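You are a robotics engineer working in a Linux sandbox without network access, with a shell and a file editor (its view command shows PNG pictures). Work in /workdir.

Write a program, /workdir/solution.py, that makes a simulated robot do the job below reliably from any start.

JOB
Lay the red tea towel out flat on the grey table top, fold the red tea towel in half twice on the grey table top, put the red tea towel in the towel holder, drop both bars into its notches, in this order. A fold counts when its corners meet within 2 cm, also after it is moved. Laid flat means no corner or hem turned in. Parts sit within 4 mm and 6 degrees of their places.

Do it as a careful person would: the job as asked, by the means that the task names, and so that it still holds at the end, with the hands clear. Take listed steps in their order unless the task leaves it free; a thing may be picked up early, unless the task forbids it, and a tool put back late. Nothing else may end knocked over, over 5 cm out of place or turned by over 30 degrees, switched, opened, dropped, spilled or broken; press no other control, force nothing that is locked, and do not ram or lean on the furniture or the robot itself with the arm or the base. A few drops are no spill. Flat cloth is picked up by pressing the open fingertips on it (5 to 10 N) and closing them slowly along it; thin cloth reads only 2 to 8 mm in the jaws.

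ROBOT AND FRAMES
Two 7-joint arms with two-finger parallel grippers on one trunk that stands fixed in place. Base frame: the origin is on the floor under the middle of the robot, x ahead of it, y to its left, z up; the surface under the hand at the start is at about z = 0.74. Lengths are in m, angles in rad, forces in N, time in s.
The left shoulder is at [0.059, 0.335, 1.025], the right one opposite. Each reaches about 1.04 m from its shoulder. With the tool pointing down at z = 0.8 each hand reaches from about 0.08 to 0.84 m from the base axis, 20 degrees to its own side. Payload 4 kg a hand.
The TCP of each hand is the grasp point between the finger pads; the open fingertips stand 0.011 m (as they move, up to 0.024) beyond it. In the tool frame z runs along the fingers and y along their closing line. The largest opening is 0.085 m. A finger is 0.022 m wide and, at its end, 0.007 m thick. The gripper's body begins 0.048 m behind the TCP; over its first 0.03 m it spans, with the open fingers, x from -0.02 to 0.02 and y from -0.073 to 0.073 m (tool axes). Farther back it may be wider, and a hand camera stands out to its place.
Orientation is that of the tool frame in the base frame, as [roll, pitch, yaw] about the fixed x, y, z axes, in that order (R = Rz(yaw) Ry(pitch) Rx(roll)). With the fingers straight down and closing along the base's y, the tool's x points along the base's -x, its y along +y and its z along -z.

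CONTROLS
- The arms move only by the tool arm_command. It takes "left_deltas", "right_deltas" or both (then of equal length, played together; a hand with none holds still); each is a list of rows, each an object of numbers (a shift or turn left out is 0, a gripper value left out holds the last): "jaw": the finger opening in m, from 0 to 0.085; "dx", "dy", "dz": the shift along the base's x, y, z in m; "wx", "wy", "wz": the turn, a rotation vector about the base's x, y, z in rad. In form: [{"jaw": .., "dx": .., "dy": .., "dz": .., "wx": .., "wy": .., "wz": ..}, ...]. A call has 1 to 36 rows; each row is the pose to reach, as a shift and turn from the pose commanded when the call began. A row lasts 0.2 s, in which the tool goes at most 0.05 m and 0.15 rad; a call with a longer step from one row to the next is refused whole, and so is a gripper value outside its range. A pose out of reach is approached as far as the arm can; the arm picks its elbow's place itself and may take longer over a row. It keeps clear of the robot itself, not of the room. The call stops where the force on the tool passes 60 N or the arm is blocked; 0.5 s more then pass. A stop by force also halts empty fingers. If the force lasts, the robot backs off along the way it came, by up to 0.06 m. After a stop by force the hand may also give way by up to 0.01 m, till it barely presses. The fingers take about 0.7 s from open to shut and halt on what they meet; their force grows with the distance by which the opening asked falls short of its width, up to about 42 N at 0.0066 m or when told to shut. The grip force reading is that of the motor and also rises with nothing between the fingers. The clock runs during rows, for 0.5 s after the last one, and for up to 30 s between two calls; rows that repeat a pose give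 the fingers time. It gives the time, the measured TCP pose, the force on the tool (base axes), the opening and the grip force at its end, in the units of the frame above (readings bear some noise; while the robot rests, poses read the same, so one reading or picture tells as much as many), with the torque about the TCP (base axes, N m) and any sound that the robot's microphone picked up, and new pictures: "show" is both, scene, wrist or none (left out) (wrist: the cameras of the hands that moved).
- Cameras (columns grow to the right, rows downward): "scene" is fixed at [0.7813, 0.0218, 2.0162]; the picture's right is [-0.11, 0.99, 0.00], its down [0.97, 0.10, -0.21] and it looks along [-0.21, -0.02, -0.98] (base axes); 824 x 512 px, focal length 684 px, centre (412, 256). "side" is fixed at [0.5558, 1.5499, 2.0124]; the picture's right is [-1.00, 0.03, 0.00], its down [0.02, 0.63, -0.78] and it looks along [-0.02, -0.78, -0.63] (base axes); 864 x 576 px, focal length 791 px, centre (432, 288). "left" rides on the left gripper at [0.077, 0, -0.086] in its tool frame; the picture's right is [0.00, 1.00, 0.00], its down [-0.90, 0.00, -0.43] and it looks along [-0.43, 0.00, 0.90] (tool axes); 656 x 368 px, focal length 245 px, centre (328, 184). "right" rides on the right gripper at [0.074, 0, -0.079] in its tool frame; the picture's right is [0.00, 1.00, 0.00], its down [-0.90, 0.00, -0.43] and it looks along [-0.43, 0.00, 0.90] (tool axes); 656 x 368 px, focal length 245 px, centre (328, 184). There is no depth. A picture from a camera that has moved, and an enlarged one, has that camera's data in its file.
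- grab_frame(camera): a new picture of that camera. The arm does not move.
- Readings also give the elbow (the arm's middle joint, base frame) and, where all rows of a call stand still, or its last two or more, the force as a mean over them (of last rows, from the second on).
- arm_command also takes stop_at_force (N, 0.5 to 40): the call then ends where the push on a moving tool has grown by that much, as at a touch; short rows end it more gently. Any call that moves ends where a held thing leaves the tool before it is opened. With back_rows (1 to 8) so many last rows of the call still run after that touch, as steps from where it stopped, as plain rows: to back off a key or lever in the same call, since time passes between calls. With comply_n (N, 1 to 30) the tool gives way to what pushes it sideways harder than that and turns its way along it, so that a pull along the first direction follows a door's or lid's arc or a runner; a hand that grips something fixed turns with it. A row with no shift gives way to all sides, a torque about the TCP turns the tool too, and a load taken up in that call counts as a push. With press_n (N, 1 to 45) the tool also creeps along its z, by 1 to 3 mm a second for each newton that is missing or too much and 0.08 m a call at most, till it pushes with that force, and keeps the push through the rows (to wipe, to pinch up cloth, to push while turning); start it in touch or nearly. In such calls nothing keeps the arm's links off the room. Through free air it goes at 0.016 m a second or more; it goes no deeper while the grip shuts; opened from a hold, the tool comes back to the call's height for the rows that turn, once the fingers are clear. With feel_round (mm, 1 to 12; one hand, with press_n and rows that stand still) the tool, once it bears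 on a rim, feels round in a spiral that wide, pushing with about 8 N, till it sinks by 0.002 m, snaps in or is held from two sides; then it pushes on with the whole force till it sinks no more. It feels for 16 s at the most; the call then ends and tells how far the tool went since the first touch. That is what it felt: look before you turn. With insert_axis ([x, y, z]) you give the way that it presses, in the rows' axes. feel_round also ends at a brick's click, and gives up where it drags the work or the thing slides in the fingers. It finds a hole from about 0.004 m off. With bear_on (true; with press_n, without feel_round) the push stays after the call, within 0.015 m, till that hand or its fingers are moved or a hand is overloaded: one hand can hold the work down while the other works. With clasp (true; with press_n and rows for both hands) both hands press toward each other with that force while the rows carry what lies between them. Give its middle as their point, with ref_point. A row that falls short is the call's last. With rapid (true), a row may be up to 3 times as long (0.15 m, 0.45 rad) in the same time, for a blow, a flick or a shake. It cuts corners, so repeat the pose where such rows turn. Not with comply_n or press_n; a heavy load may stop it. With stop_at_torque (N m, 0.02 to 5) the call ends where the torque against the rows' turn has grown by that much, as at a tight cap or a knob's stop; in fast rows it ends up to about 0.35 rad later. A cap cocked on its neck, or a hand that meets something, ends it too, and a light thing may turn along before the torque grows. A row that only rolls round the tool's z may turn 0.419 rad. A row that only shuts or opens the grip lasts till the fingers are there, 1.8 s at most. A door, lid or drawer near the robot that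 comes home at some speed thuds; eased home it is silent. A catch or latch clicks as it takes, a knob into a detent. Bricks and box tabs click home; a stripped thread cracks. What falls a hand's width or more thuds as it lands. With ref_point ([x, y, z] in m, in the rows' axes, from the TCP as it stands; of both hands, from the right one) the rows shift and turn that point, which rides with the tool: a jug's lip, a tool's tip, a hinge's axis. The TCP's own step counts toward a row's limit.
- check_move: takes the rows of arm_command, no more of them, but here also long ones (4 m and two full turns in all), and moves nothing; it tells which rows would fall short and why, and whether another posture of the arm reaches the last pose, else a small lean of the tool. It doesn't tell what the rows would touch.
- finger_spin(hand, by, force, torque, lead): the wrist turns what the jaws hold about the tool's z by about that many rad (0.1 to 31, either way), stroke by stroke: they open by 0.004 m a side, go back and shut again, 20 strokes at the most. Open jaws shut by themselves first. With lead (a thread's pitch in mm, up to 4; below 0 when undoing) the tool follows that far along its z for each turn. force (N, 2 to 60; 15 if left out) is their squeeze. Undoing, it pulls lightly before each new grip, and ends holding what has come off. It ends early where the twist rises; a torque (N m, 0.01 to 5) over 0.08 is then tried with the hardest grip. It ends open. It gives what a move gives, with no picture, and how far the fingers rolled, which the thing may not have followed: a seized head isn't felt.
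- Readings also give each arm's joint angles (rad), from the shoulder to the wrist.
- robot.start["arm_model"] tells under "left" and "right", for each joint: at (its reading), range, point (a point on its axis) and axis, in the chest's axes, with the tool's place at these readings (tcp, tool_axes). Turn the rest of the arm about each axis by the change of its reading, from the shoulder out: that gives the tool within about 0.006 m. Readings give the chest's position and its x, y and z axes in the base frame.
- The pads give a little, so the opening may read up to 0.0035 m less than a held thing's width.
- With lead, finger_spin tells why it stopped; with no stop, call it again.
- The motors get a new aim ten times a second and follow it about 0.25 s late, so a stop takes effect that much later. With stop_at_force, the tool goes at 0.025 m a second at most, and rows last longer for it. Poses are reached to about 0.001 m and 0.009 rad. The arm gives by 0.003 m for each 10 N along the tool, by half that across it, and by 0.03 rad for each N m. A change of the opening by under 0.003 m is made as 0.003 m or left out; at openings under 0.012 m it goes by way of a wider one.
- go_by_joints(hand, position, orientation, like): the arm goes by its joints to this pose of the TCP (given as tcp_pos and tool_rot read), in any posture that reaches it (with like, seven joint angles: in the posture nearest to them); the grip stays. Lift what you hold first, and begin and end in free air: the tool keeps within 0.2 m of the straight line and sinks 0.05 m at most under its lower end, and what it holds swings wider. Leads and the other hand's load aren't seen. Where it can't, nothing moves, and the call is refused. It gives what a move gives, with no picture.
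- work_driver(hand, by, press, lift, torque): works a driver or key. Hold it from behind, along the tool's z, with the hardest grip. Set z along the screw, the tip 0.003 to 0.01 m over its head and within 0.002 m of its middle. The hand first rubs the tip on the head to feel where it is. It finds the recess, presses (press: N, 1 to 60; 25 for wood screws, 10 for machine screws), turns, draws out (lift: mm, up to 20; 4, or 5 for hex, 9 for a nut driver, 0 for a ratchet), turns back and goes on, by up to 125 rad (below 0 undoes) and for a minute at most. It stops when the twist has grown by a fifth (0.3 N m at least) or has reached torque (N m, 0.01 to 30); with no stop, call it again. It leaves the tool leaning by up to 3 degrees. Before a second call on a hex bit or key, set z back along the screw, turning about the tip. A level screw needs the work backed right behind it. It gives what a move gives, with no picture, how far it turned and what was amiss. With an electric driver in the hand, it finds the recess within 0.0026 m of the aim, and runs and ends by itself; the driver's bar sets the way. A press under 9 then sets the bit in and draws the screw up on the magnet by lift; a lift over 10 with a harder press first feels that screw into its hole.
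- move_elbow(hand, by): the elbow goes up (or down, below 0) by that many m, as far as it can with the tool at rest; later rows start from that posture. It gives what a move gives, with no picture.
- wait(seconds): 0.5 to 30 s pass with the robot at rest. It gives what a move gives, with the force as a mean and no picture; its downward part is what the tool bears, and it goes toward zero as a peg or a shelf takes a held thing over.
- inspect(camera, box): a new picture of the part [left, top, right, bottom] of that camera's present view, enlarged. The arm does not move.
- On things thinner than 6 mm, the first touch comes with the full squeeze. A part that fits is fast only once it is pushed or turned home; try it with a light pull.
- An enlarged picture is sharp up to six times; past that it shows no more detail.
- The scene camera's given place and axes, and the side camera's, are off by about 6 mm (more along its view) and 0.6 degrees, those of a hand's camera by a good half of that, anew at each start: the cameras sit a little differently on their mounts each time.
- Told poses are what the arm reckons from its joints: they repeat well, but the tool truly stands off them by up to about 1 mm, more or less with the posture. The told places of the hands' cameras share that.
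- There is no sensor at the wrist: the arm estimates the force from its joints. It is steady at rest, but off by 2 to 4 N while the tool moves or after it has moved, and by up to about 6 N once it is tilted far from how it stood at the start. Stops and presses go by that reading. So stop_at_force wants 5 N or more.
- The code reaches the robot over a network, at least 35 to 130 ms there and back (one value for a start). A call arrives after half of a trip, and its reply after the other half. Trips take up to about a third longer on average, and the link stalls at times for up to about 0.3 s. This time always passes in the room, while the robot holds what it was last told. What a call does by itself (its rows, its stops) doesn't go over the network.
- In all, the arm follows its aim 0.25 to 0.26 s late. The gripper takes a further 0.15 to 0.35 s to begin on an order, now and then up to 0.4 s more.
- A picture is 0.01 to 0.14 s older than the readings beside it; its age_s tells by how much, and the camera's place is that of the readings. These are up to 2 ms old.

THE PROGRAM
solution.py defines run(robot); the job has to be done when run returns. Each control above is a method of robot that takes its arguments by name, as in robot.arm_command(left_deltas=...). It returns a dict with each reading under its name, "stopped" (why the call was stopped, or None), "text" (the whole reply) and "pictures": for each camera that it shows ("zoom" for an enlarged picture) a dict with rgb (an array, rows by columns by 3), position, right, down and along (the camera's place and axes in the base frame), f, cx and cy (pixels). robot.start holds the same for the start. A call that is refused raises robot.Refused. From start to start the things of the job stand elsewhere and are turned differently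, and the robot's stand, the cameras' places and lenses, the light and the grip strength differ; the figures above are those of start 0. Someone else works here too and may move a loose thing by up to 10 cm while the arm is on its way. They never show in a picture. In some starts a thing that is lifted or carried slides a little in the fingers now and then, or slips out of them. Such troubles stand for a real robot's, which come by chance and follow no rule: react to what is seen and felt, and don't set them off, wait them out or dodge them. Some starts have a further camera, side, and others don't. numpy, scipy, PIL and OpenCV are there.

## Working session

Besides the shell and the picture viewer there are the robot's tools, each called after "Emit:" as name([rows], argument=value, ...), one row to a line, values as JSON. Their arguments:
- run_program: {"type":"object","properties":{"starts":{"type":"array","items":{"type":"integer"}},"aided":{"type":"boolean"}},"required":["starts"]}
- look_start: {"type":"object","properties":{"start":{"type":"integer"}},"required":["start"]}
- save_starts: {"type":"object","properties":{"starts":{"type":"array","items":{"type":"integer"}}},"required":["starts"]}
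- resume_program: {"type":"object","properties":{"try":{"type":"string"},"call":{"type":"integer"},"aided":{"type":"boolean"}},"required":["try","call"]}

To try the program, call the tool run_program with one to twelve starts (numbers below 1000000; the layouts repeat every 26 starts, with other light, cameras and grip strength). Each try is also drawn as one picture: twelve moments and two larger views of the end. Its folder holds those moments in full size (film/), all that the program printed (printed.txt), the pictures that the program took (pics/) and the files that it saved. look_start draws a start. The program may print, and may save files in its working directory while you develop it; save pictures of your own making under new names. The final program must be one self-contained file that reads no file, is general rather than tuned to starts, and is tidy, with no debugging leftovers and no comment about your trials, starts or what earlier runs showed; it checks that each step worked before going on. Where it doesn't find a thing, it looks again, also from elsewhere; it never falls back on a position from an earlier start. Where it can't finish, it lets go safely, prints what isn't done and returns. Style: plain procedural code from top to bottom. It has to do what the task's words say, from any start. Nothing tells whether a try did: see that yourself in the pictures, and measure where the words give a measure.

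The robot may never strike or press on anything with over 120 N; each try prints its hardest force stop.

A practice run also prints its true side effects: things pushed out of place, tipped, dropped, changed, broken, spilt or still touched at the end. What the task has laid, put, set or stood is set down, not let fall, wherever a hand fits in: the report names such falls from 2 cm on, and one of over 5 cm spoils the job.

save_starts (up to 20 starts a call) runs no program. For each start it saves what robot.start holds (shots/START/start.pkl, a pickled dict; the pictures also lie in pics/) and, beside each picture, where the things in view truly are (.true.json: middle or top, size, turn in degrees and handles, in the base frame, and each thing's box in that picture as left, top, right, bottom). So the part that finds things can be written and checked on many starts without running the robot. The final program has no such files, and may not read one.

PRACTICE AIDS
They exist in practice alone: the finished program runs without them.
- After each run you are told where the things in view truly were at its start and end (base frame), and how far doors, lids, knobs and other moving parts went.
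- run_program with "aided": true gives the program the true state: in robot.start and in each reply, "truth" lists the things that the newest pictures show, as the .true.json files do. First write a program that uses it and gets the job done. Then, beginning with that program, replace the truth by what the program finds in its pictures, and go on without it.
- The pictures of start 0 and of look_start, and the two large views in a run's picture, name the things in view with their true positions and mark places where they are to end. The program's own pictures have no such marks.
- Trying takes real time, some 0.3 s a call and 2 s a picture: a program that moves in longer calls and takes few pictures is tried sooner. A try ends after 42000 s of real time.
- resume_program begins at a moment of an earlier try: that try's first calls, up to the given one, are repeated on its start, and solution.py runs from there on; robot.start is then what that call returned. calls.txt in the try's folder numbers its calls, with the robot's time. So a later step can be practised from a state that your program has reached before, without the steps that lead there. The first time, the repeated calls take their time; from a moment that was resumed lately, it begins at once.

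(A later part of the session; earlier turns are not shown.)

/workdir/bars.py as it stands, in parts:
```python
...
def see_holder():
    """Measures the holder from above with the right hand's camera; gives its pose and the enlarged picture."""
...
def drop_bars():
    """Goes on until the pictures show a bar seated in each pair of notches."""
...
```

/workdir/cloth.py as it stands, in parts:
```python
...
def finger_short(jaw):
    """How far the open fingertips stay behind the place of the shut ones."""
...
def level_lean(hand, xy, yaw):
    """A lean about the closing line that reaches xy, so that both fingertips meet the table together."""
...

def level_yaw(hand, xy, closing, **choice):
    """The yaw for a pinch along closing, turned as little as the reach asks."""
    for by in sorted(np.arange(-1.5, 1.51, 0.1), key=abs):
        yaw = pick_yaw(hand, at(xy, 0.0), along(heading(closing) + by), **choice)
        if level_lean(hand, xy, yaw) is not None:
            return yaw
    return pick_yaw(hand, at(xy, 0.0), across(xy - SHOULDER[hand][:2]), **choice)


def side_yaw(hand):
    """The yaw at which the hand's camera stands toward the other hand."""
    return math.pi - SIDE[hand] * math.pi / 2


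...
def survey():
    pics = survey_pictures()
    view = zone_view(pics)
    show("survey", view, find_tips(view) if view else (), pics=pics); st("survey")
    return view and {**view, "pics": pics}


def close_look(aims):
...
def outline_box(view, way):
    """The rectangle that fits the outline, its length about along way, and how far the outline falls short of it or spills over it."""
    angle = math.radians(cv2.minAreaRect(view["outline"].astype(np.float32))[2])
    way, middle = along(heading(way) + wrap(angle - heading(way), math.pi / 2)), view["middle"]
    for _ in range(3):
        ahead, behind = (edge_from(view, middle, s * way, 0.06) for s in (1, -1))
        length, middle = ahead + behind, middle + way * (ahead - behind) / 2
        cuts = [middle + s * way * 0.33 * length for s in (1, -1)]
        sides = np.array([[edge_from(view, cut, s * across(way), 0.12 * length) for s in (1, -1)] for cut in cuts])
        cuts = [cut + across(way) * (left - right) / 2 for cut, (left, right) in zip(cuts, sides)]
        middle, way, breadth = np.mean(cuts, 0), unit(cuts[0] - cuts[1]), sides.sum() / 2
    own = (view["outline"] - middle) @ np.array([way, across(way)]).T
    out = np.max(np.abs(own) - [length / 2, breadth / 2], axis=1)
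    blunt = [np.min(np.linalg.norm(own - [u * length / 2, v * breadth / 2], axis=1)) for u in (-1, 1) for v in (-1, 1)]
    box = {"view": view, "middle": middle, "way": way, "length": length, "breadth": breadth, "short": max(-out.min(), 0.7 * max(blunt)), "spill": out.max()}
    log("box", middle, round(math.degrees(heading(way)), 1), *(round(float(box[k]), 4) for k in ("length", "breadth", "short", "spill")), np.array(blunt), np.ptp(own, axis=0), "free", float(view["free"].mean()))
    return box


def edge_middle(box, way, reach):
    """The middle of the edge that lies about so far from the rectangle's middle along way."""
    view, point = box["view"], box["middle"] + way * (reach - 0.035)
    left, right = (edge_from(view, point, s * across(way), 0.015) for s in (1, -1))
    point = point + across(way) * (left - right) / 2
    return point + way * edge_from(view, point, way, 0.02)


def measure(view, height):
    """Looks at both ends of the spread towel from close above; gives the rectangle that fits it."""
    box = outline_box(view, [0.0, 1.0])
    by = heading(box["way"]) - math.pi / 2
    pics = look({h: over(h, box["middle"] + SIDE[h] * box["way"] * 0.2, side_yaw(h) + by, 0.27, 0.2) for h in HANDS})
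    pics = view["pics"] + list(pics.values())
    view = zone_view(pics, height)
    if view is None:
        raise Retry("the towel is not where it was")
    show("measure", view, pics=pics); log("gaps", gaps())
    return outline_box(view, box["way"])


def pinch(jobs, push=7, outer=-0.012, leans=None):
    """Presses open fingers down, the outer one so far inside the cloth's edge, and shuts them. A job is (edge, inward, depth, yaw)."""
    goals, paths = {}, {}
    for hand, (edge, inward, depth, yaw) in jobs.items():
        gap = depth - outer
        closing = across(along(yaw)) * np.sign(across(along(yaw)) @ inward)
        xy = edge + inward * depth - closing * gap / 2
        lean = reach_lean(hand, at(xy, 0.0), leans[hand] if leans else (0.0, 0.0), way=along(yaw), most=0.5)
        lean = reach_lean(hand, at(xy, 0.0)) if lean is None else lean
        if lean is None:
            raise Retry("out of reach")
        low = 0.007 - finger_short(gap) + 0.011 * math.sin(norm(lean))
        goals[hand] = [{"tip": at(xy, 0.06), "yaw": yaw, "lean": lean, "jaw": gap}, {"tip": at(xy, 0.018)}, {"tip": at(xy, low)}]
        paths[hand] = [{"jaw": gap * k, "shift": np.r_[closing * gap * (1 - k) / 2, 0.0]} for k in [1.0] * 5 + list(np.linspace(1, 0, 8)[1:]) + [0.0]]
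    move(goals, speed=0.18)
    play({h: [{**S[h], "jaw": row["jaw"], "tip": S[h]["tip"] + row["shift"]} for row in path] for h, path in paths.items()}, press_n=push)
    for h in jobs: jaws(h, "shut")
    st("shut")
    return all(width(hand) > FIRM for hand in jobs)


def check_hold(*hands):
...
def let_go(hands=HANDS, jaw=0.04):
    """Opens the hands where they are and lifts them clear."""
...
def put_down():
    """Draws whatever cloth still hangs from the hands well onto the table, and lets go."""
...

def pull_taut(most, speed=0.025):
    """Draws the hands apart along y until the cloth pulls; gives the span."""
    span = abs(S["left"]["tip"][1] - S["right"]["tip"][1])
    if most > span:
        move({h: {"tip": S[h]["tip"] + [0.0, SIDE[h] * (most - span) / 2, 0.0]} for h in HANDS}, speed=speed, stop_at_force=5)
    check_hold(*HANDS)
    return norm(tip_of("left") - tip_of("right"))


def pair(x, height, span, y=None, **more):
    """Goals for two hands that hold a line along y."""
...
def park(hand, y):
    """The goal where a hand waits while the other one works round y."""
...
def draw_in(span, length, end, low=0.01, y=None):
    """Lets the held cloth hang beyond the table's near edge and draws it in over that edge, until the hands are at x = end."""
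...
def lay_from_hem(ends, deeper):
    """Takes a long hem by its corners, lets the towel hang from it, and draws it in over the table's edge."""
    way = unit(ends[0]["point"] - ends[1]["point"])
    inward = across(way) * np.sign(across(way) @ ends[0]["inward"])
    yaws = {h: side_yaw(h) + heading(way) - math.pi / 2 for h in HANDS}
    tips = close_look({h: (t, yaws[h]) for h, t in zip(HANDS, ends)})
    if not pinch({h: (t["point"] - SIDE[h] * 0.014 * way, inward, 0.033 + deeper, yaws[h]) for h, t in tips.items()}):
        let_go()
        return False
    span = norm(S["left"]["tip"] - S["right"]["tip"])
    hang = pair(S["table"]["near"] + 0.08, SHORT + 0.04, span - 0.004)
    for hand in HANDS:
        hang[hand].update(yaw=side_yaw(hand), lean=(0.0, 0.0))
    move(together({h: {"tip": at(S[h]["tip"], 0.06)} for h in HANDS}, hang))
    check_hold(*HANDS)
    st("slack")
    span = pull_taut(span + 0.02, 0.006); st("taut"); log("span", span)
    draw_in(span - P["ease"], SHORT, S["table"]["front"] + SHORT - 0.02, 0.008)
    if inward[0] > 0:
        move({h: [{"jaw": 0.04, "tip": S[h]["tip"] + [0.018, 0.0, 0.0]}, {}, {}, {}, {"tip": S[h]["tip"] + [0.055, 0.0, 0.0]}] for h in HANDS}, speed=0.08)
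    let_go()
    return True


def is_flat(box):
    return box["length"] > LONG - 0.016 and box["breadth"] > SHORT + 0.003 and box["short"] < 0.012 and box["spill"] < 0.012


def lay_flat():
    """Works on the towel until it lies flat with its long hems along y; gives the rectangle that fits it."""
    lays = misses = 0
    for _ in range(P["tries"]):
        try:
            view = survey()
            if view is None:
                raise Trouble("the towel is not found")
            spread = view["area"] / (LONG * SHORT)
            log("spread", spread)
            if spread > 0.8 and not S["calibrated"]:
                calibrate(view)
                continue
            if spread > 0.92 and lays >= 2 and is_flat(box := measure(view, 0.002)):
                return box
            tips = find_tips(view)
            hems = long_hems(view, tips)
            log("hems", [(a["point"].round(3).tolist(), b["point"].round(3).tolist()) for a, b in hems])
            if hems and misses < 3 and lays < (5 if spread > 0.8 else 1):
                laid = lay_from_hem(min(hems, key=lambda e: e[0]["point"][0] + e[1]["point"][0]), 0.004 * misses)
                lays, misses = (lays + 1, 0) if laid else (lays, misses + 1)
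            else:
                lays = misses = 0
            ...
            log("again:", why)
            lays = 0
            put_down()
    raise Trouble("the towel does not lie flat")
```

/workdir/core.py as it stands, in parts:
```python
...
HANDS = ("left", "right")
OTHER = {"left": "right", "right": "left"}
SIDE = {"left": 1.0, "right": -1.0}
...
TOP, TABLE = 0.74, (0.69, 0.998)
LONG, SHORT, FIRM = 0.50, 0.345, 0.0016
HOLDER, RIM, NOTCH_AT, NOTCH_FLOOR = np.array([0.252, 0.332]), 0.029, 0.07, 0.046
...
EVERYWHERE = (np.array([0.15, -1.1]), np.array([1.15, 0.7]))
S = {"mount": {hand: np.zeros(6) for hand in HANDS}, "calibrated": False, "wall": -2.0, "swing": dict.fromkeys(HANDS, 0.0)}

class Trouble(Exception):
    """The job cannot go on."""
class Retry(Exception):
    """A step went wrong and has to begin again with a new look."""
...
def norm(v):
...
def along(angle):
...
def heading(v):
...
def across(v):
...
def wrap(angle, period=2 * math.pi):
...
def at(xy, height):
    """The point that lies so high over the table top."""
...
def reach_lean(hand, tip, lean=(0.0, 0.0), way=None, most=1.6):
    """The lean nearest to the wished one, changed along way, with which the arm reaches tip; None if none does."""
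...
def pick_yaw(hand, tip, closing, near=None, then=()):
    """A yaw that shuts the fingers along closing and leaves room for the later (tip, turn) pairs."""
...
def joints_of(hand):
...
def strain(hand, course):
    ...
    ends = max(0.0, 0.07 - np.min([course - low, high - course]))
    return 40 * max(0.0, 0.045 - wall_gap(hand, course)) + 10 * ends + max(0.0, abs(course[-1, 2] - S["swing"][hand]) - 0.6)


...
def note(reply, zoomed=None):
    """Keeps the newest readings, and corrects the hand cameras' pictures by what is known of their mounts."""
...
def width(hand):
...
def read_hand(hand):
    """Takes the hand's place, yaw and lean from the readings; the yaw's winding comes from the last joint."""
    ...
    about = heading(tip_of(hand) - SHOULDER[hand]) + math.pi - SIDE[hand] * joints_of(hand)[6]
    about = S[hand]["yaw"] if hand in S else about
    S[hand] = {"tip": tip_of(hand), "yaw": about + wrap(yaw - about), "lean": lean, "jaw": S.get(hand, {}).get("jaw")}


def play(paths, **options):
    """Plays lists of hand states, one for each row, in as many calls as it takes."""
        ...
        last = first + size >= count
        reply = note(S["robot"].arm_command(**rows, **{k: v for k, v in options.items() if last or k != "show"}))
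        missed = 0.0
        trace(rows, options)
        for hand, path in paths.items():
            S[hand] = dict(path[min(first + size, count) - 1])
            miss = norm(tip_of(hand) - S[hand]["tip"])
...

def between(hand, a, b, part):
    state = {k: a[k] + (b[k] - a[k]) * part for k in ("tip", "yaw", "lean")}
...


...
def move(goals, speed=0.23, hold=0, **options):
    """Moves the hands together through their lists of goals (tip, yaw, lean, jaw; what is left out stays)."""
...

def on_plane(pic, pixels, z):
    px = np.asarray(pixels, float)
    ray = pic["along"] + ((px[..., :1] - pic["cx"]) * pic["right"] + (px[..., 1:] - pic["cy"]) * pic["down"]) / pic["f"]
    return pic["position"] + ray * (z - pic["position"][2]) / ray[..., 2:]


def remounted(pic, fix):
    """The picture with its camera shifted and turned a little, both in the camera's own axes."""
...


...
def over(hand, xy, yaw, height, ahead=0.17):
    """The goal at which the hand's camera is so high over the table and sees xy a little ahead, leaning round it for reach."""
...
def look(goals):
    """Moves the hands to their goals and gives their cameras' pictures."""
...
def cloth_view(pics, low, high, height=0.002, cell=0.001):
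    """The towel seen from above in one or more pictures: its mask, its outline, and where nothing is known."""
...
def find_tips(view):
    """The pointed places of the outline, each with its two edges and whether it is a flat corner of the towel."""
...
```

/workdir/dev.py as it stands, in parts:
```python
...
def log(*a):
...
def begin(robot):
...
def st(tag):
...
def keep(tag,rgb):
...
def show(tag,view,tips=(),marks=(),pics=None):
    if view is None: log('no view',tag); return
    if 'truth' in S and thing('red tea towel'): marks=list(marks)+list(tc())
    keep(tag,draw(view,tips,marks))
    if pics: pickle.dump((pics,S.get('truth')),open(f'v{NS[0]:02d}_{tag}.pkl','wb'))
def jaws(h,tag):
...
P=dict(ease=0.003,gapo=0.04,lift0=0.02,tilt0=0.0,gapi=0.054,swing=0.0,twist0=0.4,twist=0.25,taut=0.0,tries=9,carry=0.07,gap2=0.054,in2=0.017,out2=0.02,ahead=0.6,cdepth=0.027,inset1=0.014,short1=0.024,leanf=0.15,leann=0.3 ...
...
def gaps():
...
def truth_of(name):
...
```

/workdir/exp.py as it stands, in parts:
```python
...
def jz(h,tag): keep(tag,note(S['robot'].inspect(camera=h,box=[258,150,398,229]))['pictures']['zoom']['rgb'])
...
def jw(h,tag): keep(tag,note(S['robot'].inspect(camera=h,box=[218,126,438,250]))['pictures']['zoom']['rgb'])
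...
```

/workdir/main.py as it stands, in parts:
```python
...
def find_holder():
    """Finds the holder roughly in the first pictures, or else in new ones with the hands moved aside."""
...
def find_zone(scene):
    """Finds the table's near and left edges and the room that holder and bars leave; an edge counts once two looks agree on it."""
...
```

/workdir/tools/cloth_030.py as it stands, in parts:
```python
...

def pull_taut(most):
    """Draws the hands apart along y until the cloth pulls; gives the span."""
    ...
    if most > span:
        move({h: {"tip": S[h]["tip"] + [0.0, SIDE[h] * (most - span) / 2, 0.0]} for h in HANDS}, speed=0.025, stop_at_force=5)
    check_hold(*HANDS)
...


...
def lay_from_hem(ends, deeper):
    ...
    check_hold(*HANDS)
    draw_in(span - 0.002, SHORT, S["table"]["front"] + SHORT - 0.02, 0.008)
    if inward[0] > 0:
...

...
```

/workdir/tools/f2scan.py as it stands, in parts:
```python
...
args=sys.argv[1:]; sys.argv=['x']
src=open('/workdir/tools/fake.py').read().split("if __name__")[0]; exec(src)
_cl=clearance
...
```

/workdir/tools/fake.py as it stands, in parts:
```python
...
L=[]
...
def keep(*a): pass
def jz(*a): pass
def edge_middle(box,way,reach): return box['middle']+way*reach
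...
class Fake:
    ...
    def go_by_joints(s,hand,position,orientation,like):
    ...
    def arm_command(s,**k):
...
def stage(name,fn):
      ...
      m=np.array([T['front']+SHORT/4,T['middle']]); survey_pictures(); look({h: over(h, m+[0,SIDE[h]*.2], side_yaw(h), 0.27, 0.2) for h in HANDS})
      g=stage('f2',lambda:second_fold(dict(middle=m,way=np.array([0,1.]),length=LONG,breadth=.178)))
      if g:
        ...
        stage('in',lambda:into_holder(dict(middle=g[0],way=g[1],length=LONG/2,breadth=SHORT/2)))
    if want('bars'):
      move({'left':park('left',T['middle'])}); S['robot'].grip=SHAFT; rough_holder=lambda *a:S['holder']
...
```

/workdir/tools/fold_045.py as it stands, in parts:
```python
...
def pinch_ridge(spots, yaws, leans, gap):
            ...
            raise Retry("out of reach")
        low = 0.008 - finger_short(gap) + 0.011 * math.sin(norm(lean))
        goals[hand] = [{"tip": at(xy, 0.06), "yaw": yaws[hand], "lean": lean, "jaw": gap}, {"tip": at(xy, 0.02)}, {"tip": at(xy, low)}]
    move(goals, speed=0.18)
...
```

```bash
cd /workdir; cp core.py tools/core_052.py; cp cloth.py tools/cloth_052.py; cp fold.py tools/fold_052.py; cp main.py tools/main_052.py
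cat > fold.py <<'E'
# ---------------------------------------------------------------- folding

def pinch_ridge(spots, closing, gap):
    """Presses both fingertips of each hand on the cloth and shuts them evenly, so that a ridge rises at its spot."""
    goals = {}
    for hand, xy in spots.items():
        yaw = pick_yaw(hand, at(xy, 0.0), closing, near=side_yaw(hand))
        lean = level_lean(hand, xy, yaw)
        if lean is None:
            raise Retry("the towel is out of reach")
        low = 0.008 - finger_short(gap) + 0.011 * math.sin(norm(lean))
        goals[hand] = [{"tip": at(xy, 0.06), "yaw": yaw, "lean": lean, "jaw": gap}, {"tip": at(xy, 0.02)}, {"tip": at(xy, low)}]
    move(goals, speed=0.18)
    play({h: [{**S[h], "jaw": gap * k} for k in [1.0] * 6 + list(np.linspace(1, 0, 8)[1:]) + [0.0]] for h in spots}, press_n=8)
    st("shut")
    return all(width(hand) > FIRM for hand in spots)


def first_fold(box):
    """Lifts the flat towel by its long middle line, so that it hangs doubled, and draws it in over the table's edge."""
    middle, way = box["middle"], box["way"]
    for inset, gap in ((0.016, 0.034), (0.022, 0.04), (0.016, 0.046)):
        if pinch_ridge({h: middle + SIDE[h] * way * (box["length"] / 2 - inset) for h in HANDS}, across(way), gap):
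            break
        log("weak ridge")
        let_go(jaw=gap)
    else:
        raise Retry("the towel's middle cannot be pinched")
    span = norm(S["left"]["tip"] - S["right"]["tip"])
    move({h: {**goal, "yaw": side_yaw(h)} for h, goal in pair(middle[0], 0.21, span - 0.006).items()}, speed=0.15); st("hang")
    check_hold(*HANDS)
    draw_in(span - 0.003, SHORT / 2, S["table"]["front"] + SHORT / 2 - 0.01)
    # Bending the ends of the fold back leaves them raised, so that a finger can later push against them.
    move({h: [{"lean": (P["bend"], 0.0)}, {"lean": (0.0, 0.0)}] for h in HANDS})
    let_go(jaw=0.014)


def fold_point(box, sense, inset):
    """The point of the rectangle's far edge that lies so far in from its left (sense 1) or right (sense -1) end."""
    view, way, out = box["view"], sense * box["way"], -across(box["way"])
    point = box["middle"] + out * (box["breadth"] / 2 - 0.03) + way * (box["length"] / 2 - 0.05)
    point = point + way * (edge_from(view, point, way, 0.012) - inset)
    return point + out * edge_from(view, point, out, 0.01)


def swing_over(strip):
    """Takes the right end of the doubled towel by its fold and swings it over onto the left end."""
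    way, out = strip["way"], -across(strip["way"])
    hand = "left" if strip["middle"][1] > 0 else "right"
    yaw = heading(out) + 1.5 * math.pi
    move({OTHER[hand]: park(OTHER[hand], strip["middle"][1] - SIDE[hand] * 0.22)})
    if not pinch({hand: (fold_point(strip, -1, 0.018), -out, 0.023, yaw)}):
        raise Retry("the towel's end is not firmly held")
    jw(hand, "regrip")
    start, end = S[hand]["tip"][:2], fold_point(strip, 1, 0.016) - 0.025 * out
    legs = []
    for angle in np.linspace(0.0, math.pi, 9)[1:-1]:
        xy = (start + end) / 2 + (start - end) / 2 * math.cos(angle) * (1 - 0.12 * math.sin(angle)) - 0.06 * math.sin(angle) * out
        legs.append({"tip": at(xy, 0.01 + 0.17 * math.sin(angle)), "yaw": yaw - angle, "lean": (0.0, 0.0)})
    legs += [{"tip": at(end - back * out, height), "yaw": yaw - math.pi} for back, height in ((0.025, 0.035), (0.008, 0.015), (0.0, 0.012))]
    move({hand: legs}, speed=0.15); st("door"); jw(hand, "landed")
    check_hold(hand)
    let_go([hand], jaw=0.014)
    move({"right": park("right", strip["middle"][1] + 0.05)})
    return see_stack("left", strip["middle"] + way * LONG / 4, way)


def square_up(box):
    """Takes the twice folded towel by both ends of its first fold, lets its layers hang straight, and lays it down beside the holder."""
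    table, out = S["table"], -across(box["way"])
    yaws = {h: side_yaw(OTHER[h]) + heading(out) for h in HANDS}
    firm = pinch({"left": (fold_point(box, 1, 0.02), -out, 0.023, yaws["left"]), "right": (fold_point(box, -1, 0.028), -out, 0.026, yaws["right"])})
    jw("left", "pair"); jw("right", "C")
    if not firm:
        raise Retry("the folded towel is not firmly held")
    span, y = norm(S["left"]["tip"] - S["right"]["tip"]) - 0.002, max(table["middle"] - 0.06, -0.2)
    move({h: {**goal, "yaw": side_yaw(OTHER[h])} for h, goal in pair(box["middle"][0], 0.21, span, y, lean=(0.0, 0.0)).items()}, speed=0.15, hold=2)
    st("hang"); log("gaps", gaps()); jw("left", "hang")
    check_hold(*HANDS)
    if width("left") < BOTH_HALVES:
        raise Retry("only one half of the folded towel is held")
    end = np.clip(S["holder"][0] + 0.07, table["front"] + 0.19, 0.68)
    draw_in(span, SHORT / 2, end, 0.012, y)
    let_go(jaw=0.03)
    move({"left": park("left", y + 0.1)})
    return np.array([end - 0.07, y])


def see_stack(hand, middle, way, base=0.0):
    """Looks at the twice folded towel from above; gives the rectangle that fits it."""
    for _ in range(4):
        pic = look({hand: {**over(hand, middle, math.pi + wrap(heading(way) - math.pi / 2, math.pi), 0.32, 0.2), "jaw": 0.085}})[hand]
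        view = cloth_view([pic], middle - 0.3, middle + 0.3, base + 0.008)
        if view is None:
            break
        show("stack", view, pics=[pic]); log("gaps", gaps())
        if view["free"].all() and norm(view["middle"] - middle) < 0.04:
            return outline_box(view, way)
        middle = view["middle"]
    raise Retry("the folded towel is not seen whole")


def check_shape(box, length, breadth, slack, what):
    """Makes sure that the outline is a rectangle of about that size, as it is only when the layers lie on each other."""
    if max(abs(box["length"] - length), abs(box["breadth"] - breadth), box["short"] - 0.003, box["spill"] - 0.002) > slack:
        raise Retry("the corners of the %s do not meet" % what)


def trail(hold, course, end, down):
    """Points (xy, course) on which to lead the towel, like a trailer, until it lies straight along down behind end."""
    axle, path = hold - 0.17 * along(course), []
    while not path or (end - hold) @ along(down) > 0.0025 and len(path) < 250:
        wish = down - math.atan((axle - end) @ across(along(down)) / 0.12)
        hold = hold + 0.005 * along(course + np.clip(2.5 * wrap(wish - course), -0.9, 0.9))
        course += wrap(heading(hold - axle) - course)
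        axle = hold - 0.17 * along(course)
        path.append((hold, course))
    return path[::-6][::-1]


def into_holder(box):
    """Takes the folded towel by the middle of its second fold and leads it over the holder's side wall, its open end trailing."""
    way, holder = box["way"], S["holder"]
    down = holder[2] - math.pi / 2
    edge = box["middle"] + way * edge_from(box["view"], box["middle"], way, 0.015)
    if not pinch({"right": (edge, -way, 0.027, heading(way) + 1.5 * math.pi)}):
        raise Retry("the folded towel is not firmly held")
    jw("right", "carry")
    end = holder[:2] + along(down) * (box["length"] / 2 - 0.02)
    goals = []
    for i, (xy, course) in enumerate(trail(S["right"]["tip"][:2], heading(way), end, down)):
        height = min(0.03 * (i + 1.5), np.interp(norm(end - xy), [0.0, 0.03, 0.12, 0.2], [0.024, 0.035, 0.065, 0.07]))
        goals.append({"tip": at(xy, height), "yaw": course + 1.5 * math.pi, "lean": (0.0, 0.0)})
    for part in (goals[:2], goals[2:]):
        if part:
            move({"right": part}, speed=0.12); st("carry"); log("gaps", gaps())
        check_hold("right")
    let_go(["right"], jaw=0.03)


def check_in_holder(length, breadth):
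    """Makes sure that the towel lies inside the holder's walls, folded as it was."""
    holder = S["holder"]
    box = see_stack("right", holder[:2], along(holder[2] - math.pi / 2), 0.008); st("in")
    own = (box["view"]["outline"] - holder[:2]) @ np.array([along(holder[2]), across(along(holder[2]))]).T
    if np.any(np.abs(own) > HOLDER / 2 - 0.008):
        raise Retry("the towel does not lie inside the holder")
    check_shape(box, length, breadth, P["slack3"], "towel in the holder")


def fetch_back():
    """Lifts the towel out of the holder or off its wall, if it lies there, and puts it on the free part of the table."""
    for _ in range(4):
        holder, _ = see_holder()
        pic = look({"right": over("right", holder[:2] + [0.0, 0.1], math.pi, 0.44, 0.22)})["right"]
        view = cloth_view([pic], holder[:2] - 0.3, holder[:2] + [0.3, 0.55], 0.015)
        show("fetch", view)
        if view is None:
            return
        cells = np.argwhere(view["mask"][::4, ::4]) * 4
        points, depth = cells * view["cell"] + view["low"], ndimage.distance_transform_edt(view["mask"])[tuple(cells.T)] * view["cell"]
        beyond = np.max(np.abs((points - holder[:2]) @ np.array([along(holder[2]), across(along(holder[2]))]).T) - HOLDER / 2, axis=1)
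        if beyond.min() > 0.0:
            return
        spot = points[np.argmax(np.minimum(depth, 0.03) + np.minimum(np.abs(beyond), 0.06))]
        move({"left": park("left", S["table"]["middle"])})
        if pinch_ridge({"right": spot}, [0.0, 1.0], 0.05, 0.008 * (beyond[np.argmin(np.linalg.norm(points - spot, axis=1))] < 0)):
            move({"right": {"tip": at(spot, 0.5)}}, speed=0.15)
        put_down()
E
python3 - <<'E'
import re
s=open('fold.py').read()
s=s.replace("def pinch_ridge(spots, closing, gap):","def pinch_ridge(spots, closing, gap, base=0.0):")
s=s.replace("""        low = 0.008 - finger_short(gap) + 0.011 * math.sin(norm(lean))
        goals[hand] = [{"tip": at(xy, 0.06), "yaw": yaw, "lean": lean, "jaw": gap}, {"tip": at(xy, 0.02)}, {"tip": at(xy, low)}]""",
"""        low = 0.008 - finger_short(gap) + 0.011 * math.sin(norm(lean))
        goals[hand] = [{"tip": at(xy, base + height), "yaw": yaw, "lean": lean, "jaw": gap} for height in (0.06, 0.02, low)]""")
s=s.replace("""        spot = points[np.argmax(np.minimum(depth, 0.03) + np.minimum(np.abs(beyond), 0.06))]
        move({"left": park("left", S["table"]["middle"])})
        if pinch_ridge({"right": spot}, [0.0, 1.0], 0.05, 0.008 * (beyond[np.argmin(np.linalg.norm(points - spot, axis=1))] < 0)):
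            move({"right": {"tip": at(spot, 0.5)}}, speed=0.15)
""","""        best = np.argmax(np.minimum(depth, 0.03) + np.minimum(np.abs(beyond), 0.06))
        move({"left": park("left", S["table"]["middle"])})
        if pinch_ridge({"right": points[best]}, [0.0, 1.0], 0.05, 0.016 if beyond[best] < 0 else 0.006):
            move({"right": {"tip": at(points[best], 0.55)}}, speed=0.15)
""")
open('fold.py','w').write(s)

s=open('cloth.py').read()
s=s[:s.index('def level_yaw')]+s[s.index('def side_yaw'):]
s=s[:s.index('def edge_middle')]+s[s.index('def measure'):]
s=s.replace("""    st("slack")
    span = pull_taut(span + 0.02, 0.006); st("taut"); log("span", span)
    draw_in(span - P["ease"], SHORT,""","""    draw_in(span - 0.002, SHORT,""")
s=s.replace("def pull_taut(most, speed=0.025):","def pull_taut(most):").replace("speed=speed, stop_at_force=5","speed=0.025, stop_at_force=5")
s=s.replace('''"short": max(-out.min(), 0.7 * max(blunt)), "spill": out.max()}''','''"short": max(-out.min(), 0.7 * max(blunt)), "spill": out.max(),
           "blunt": max(blunt)}''')
s=s.replace('''box["short"] < 0.012 and box["spill"] < 0.012''','''max(box["short"], box["spill"], box["blunt"]) < 0.0105''')
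s=s.replace("def pinch(jobs, push=7, outer=-0.012, leans=None):","def pinch(jobs):").replace("the outer one so far inside the cloth's edge, and shuts them.","the outer one just off the cloth's edge, and shuts them while the inner one stays.\n   ")
s=s.replace("gap = depth - outer","gap = depth + 0.012").replace("press_n=push","press_n=7")
s=s.replace("lean = reach_lean(hand, at(xy, 0.0), leans[hand] if leans else (0.0, 0.0), way=along(yaw), most=0.5)","lean = level_lean(hand, xy, yaw)")
s=s.replace('raise Retry("out of reach")','raise Retry("the towel is out of reach")').replace('    for h in jobs: jaws(h, "shut")\n','')
s=s.replace("""            lays = 0
            put_down()
    raise""","""            lays = 0
            recover()
    raise""")
s=s.replace('''def pull_taut(''','''def recover():
    """Puts down what is held; arms that have got into an awkward posture first go back to the one they began in."""
    for _ in range(2):
        try:
            put_down()
            if all(abs(joints_of(hand)[2]) < 1.3 for hand in HANDS):
                return
        except Retry as why:
            log("   recover:", str(why)[:70])
        go_home()


def pull_taut(''')
open('cloth.py','w').write(s)

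s=open('core.py').read()
s=s.replace('LONG, SHORT, FIRM = 0.50, 0.345, 0.0016','LONG, SHORT, FIRM, BOTH_HALVES = 0.50, 0.345, 0.0016, 0.003')
s=s.replace(', "swing": dict.fromkeys(HANDS, 0.0)}','}').replace(' - S["swing"][hand]','')
s=s.replace('''    about = S[hand]["yaw"] if hand in S else about
''','''    if hand in S and abs(about - S[hand]["yaw"]) > 2.0: log("   winding", hand, about, S[hand]["yaw"])
''')
s=s.replace('''        reply = note(S["robot"].arm_command(**rows, **{k: v for k, v in options.items() if last or k != "show"}))
''','''        try:
            reply = note(S["robot"].arm_command(**rows, **{k: v for k, v in options.items() if last or k != "show"}))
        except S["robot"].Refused as why:
            raise Retry(str(why)) from why
''')
s=s.replace('''def between(hand''','''def go_home():
    """Takes each arm, by its joints, to the posture in which it began."""
    start, done = S["robot"].start, []
    for hand in HANDS * 2:
        try:
            if hand not in done:
                note(S["robot"].go_by_joints(hand=hand, position=start[hand + "_tcp_pos"], orientation=start[hand + "_tool_rot"], like=start[hand + "_joint angles"]))
                done.append(hand)
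        except S["robot"].Refused as why:
            log("   home refused", str(why)[:150])
            continue
        read_hand(hand)


def between(hand''')
s=s[:s.index('def on_plane')]+s[s.index('def remounted'):]
open('core.py','w').write(s)

s=open('main.py').read()
s+='''

def stow_towel():
    """Lays the towel flat, folds it twice and puts it in the holder; whenever a check fails, it begins again."""
    for _ in range(P["attempts"]):
        carried = False
        try:
            flat = lay_flat(); log("FLAT")
            length, breadth = flat["length"] / 2, flat["breadth"] / 2
            first_fold(flat); log("FOLD1")
            strip = measure(survey(), 0.004)
            check_shape(strip, flat["length"] + 0.001, breadth, P["slack1"], "first fold")
            loose = swing_over(strip); st("rough")
            check_shape(loose, length, breadth, 0.025, "second fold")
            middle = square_up(loose); log("FOLD2")
            down = along(see_holder()[0][2] - math.pi / 2)
            stack = see_stack("right", middle, down); st("stack")
            check_shape(stack, length, breadth, P["slack2"], "second fold")
            carried = True
            into_holder(stack); log("IN")
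            check_in_holder(length, breadth)
            return
        except Retry as why:
            log("AGAIN:", str(why)[:70])
            if carried:
                let_go(["right"])
                fetch_back()
            recover()
    raise Trouble("the towel does not lie folded in the holder")
'''
open('main.py','w').write(s)
s=open('cloth.py').read()
s=s.replace('''    show("survey", view, find_tips(view) if view else (), pics=pics); st("survey")
    return view and {**view, "pics": pics}''','''    show("survey", view, find_tips(view) if view else (), pics=pics); st("survey")
    if view is None:
        raise Retry("the towel is not seen")
    return {**view, "pics": pics}''')
s=s.replace('''            if view is None:
                raise Trouble("the towel is not found")
''','')
open('cloth.py','w').write(s)
s=open('dev.py').read()
s=re.sub(r"P=dict\(.*\)\n","P=dict(tries=12,attempts=2,bend=0.6,slack1=0.009,slack2=0.012,slack3=0.015,jaws=0)\ndef jw(h,tag): keep(tag,note(S['robot'].inspect(camera=h,box=[218,126,438,250]))['pictures']['zoom']['rgb'])\n",s)
s+='''def on_plane(pic, pixels, z):
    px = np.asarray(pixels, float)
    ray = pic["along"] + ((px[..., :1] - pic["cx"]) * pic["right"] + (px[..., 1:] - pic["cy"]) * pic["down"]) / pic["f"]
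    return pic["position"] + ray * (z - pic["position"][2]) / ray[..., 2:]
'''
open('dev.py','w').write(s)
s=open('exp.py').read()
s=s[:s.index('def jw')]
open('exp.py','w').write(s)
s=open('tools/fake.py').read()
a=s.index("      g=stage('f2'"); b=s.index("    if want('bars')")
s=s[:a]+'''      def see_stack(hand,middle,way,base=0.0):
        look({hand: {**over(hand, middle, math.pi + wrap(heading(way) - math.pi / 2, math.pi), 0.32, 0.2), "jaw": 0.085}}); return dict(middle=middle,way=way,length=.246,breadth=.178,view=0)
      def fold_point(box,sense,inset): return box['middle']-across(box['way'])*box['breadth']/2+sense*box['way']*(box['length']/2-inset)
      edge_from=lambda *a:.123
      g=stage('door',lambda:swing_over(dict(middle=m,way=along(math.pi/2+P.get('skew',0)),length=.494,breadth=.178)))
      g=g and stage('sq',lambda:square_up(g))
      if g is not None:
        b=stage('lk',lambda:[look({'right':over('right',S['holder'][:2],math.pi,.44,.22)}),see_stack('right',g,np.array([0,-1.]))])
        stage('in',lambda:[into_holder(b[1]),log('END',S['right']['tip'][:2]-S['holder'][:2],S['right']['yaw']),see_stack('right',S['holder'][:2],np.array([0,-1.]))])
        print([(np.round(l[1],3).tolist(),round(math.degrees(l[2])-180)) for l in L if l[0]=='END'][-1:],end='')
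        def fb():
            look({"right": over("right", S['holder'][:2] + [0.0, 0.1], math.pi, 0.44, 0.22)}); move({"left": park("left", S["table"]["middle"])})
            pinch_ridge({'right':S['holder'][:2]},[0,1.],.05,.016); move({"right": {"tip": at(S['holder'][:2], 0.55)}}, speed=0.15); put_down()
        stage('fb',fb)
'''+s[b:]
s=s.replace("def jz(*a): pass","def jw(*a): pass").replace("    print()","    print([l for l in L if 'winding' in l[0]][:2] or ''); L.clear()")
open('tools/fake.py','w').write(s)
E
cat > solution.py <<'E'
for f in ('core','find','cloth','fold','bars','main','dev','exp'): exec(open(f'/workdir/{f}.py').read())
def run(robot):
    begin(robot)
    try:
        S['holder']=find_holder(); find_zone(robot.start['pictures']['scene'])
        stow_towel()
        drop_bars(); log('BARS')
    except (Trouble,Retry) as why: log('TROUBLE',why)
    st('end'); log('gaps',gaps(),truth_of('towel holder'),truth_of('dark wooden bar'))
E
cp solution.py tools/solution_full.py
python3 tools/names.py core.py find.py cloth.py fold.py bars.py main.py dev.py exp.py solution.py; time python3 tools/fake.py
```

```text
unused: ['START', 'jaws', 'jz', 'next_variant', 'on_plane', 'restore', 'saved_view', 'set_table', 'snap', 'tryit', 'zoom']
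(0.578, 0.026) sv:e1 openl:e6 openr:[l4 0.10] cal:e1 hem: pd: f1:e1 door:e2d4 sq:g37[l4 0.10] lk: in:w14e1[([-0.0, -0.103], 0)] fb: bar: bar:
(0.678, -0.424) sv: openl:e2d6 openr:e1 cal:e1 hem: pd: f1: door:e1d8 sq:g49 lk: in:[([-0.0, -0.101], 0)] fb: bar: bar:
(0.578, -0.374) sv: openl:[r4 0.09]e1 openr:[r4 0.09]e3d7 cal:e2 hem: pd: f1:[r4 0.10] door:e1 sq:g47[r4 0.10] lk: in:[([-0.0, -0.102], 0)] fb: bar: bar:
(0.678, 0.026) sv: openl:e2d7 openr: cal:e1d6 hem: pd: f1: door: sq:g50 lk: in:[([0.0, -0.102], 0)] fb: bar: bar:
(0.778, 0.026) sv: openl: openr:e1 cal: hem: pd: f1: door: sq:g50 lk: in:w36[([0.002, -0.104], -1)] fb: bar:e1 bar:
(0.578, -0.174) sv: openl:[l4 0.08]e3d7 openr:[r4 0.09]e1 cal:e2 hem: pd:e2 f1:[l5 -2.54]FLIP door:[l7 -1.83]e2d8 sq:g32[l7 -1.46]e4 lk: in:e1[([-0.0, -0.103], 0)] fb:[l6 0.08] bar: bar:[('   winding', 'left', np.float64(4.798746635504969), np.float64(1.5707962926691232)), ('   winding', 'left', np.float64(4.773975174185704), np.float64(7.8539815991536965))]
(0.728, -0.324) sv: openl:e4 openr: cal:e2d5 hem: pd: f1: door: sq:g50e1 lk: in:[([0.0, -0.102], -1)] fb: bar:e1 bar:
(0.728, -0.024) sv: openl: openr:e1 cal:e2 hem: pd: f1: door: sq:g50 lk: in:[([0.0, -0.103], -1)] fb: bar: bar:
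(0.628, -0.024) sv:e2 openl:e1 openr: cal:e1d5 hem: pd: f1:e1 door:e1 sq:g46 lk: in:w28[([-0.0, -0.103], 0)] fb: bar:e1 bar:
(0.678, -0.074) sv:[r7 0.09]e1d5 openl:e4d7 openr: cal:e1d6 hem: pd: f1:e1 door: sq:g50 lk: in:w48[([0.0, -0.102], 0)] fb: bar:e1 bar:
(0.578, -0.274) sv: openl:[l4 0.09]e3 openr:[r4 0.08]e5 cal: hem: pd: f1: door: sq:g37[r4 0.08] lk: in:[([-0.0, -0.103], 0)] fb: bar: bar:
(0.778, -0.224) sv: openl:e1d4 openr: cal:e1 hem: pd: f1: door: sq:g50 lk: in:[([0.002, -0.104], -1)] fb: bar: bar:
(0.628, -0.224) sv: openl:e5d7 openr:[r4 0.08]e2d7 cal:e2 hem: pd: f1: door: sq:g46[r4 0.09] lk: in:[([-0.0, -0.103], 0)] fb: bar: bar:
(0.778, -0.124) sv: openl:e1 openr:e1 cal: hem: pd: f1: door: sq:g50 lk: in:[([0.002, -0.104], -1)] fb: bar:e1d5 bar:e1
real	1m25.708s
user	1m25.779s
sys	0m0.096s
```

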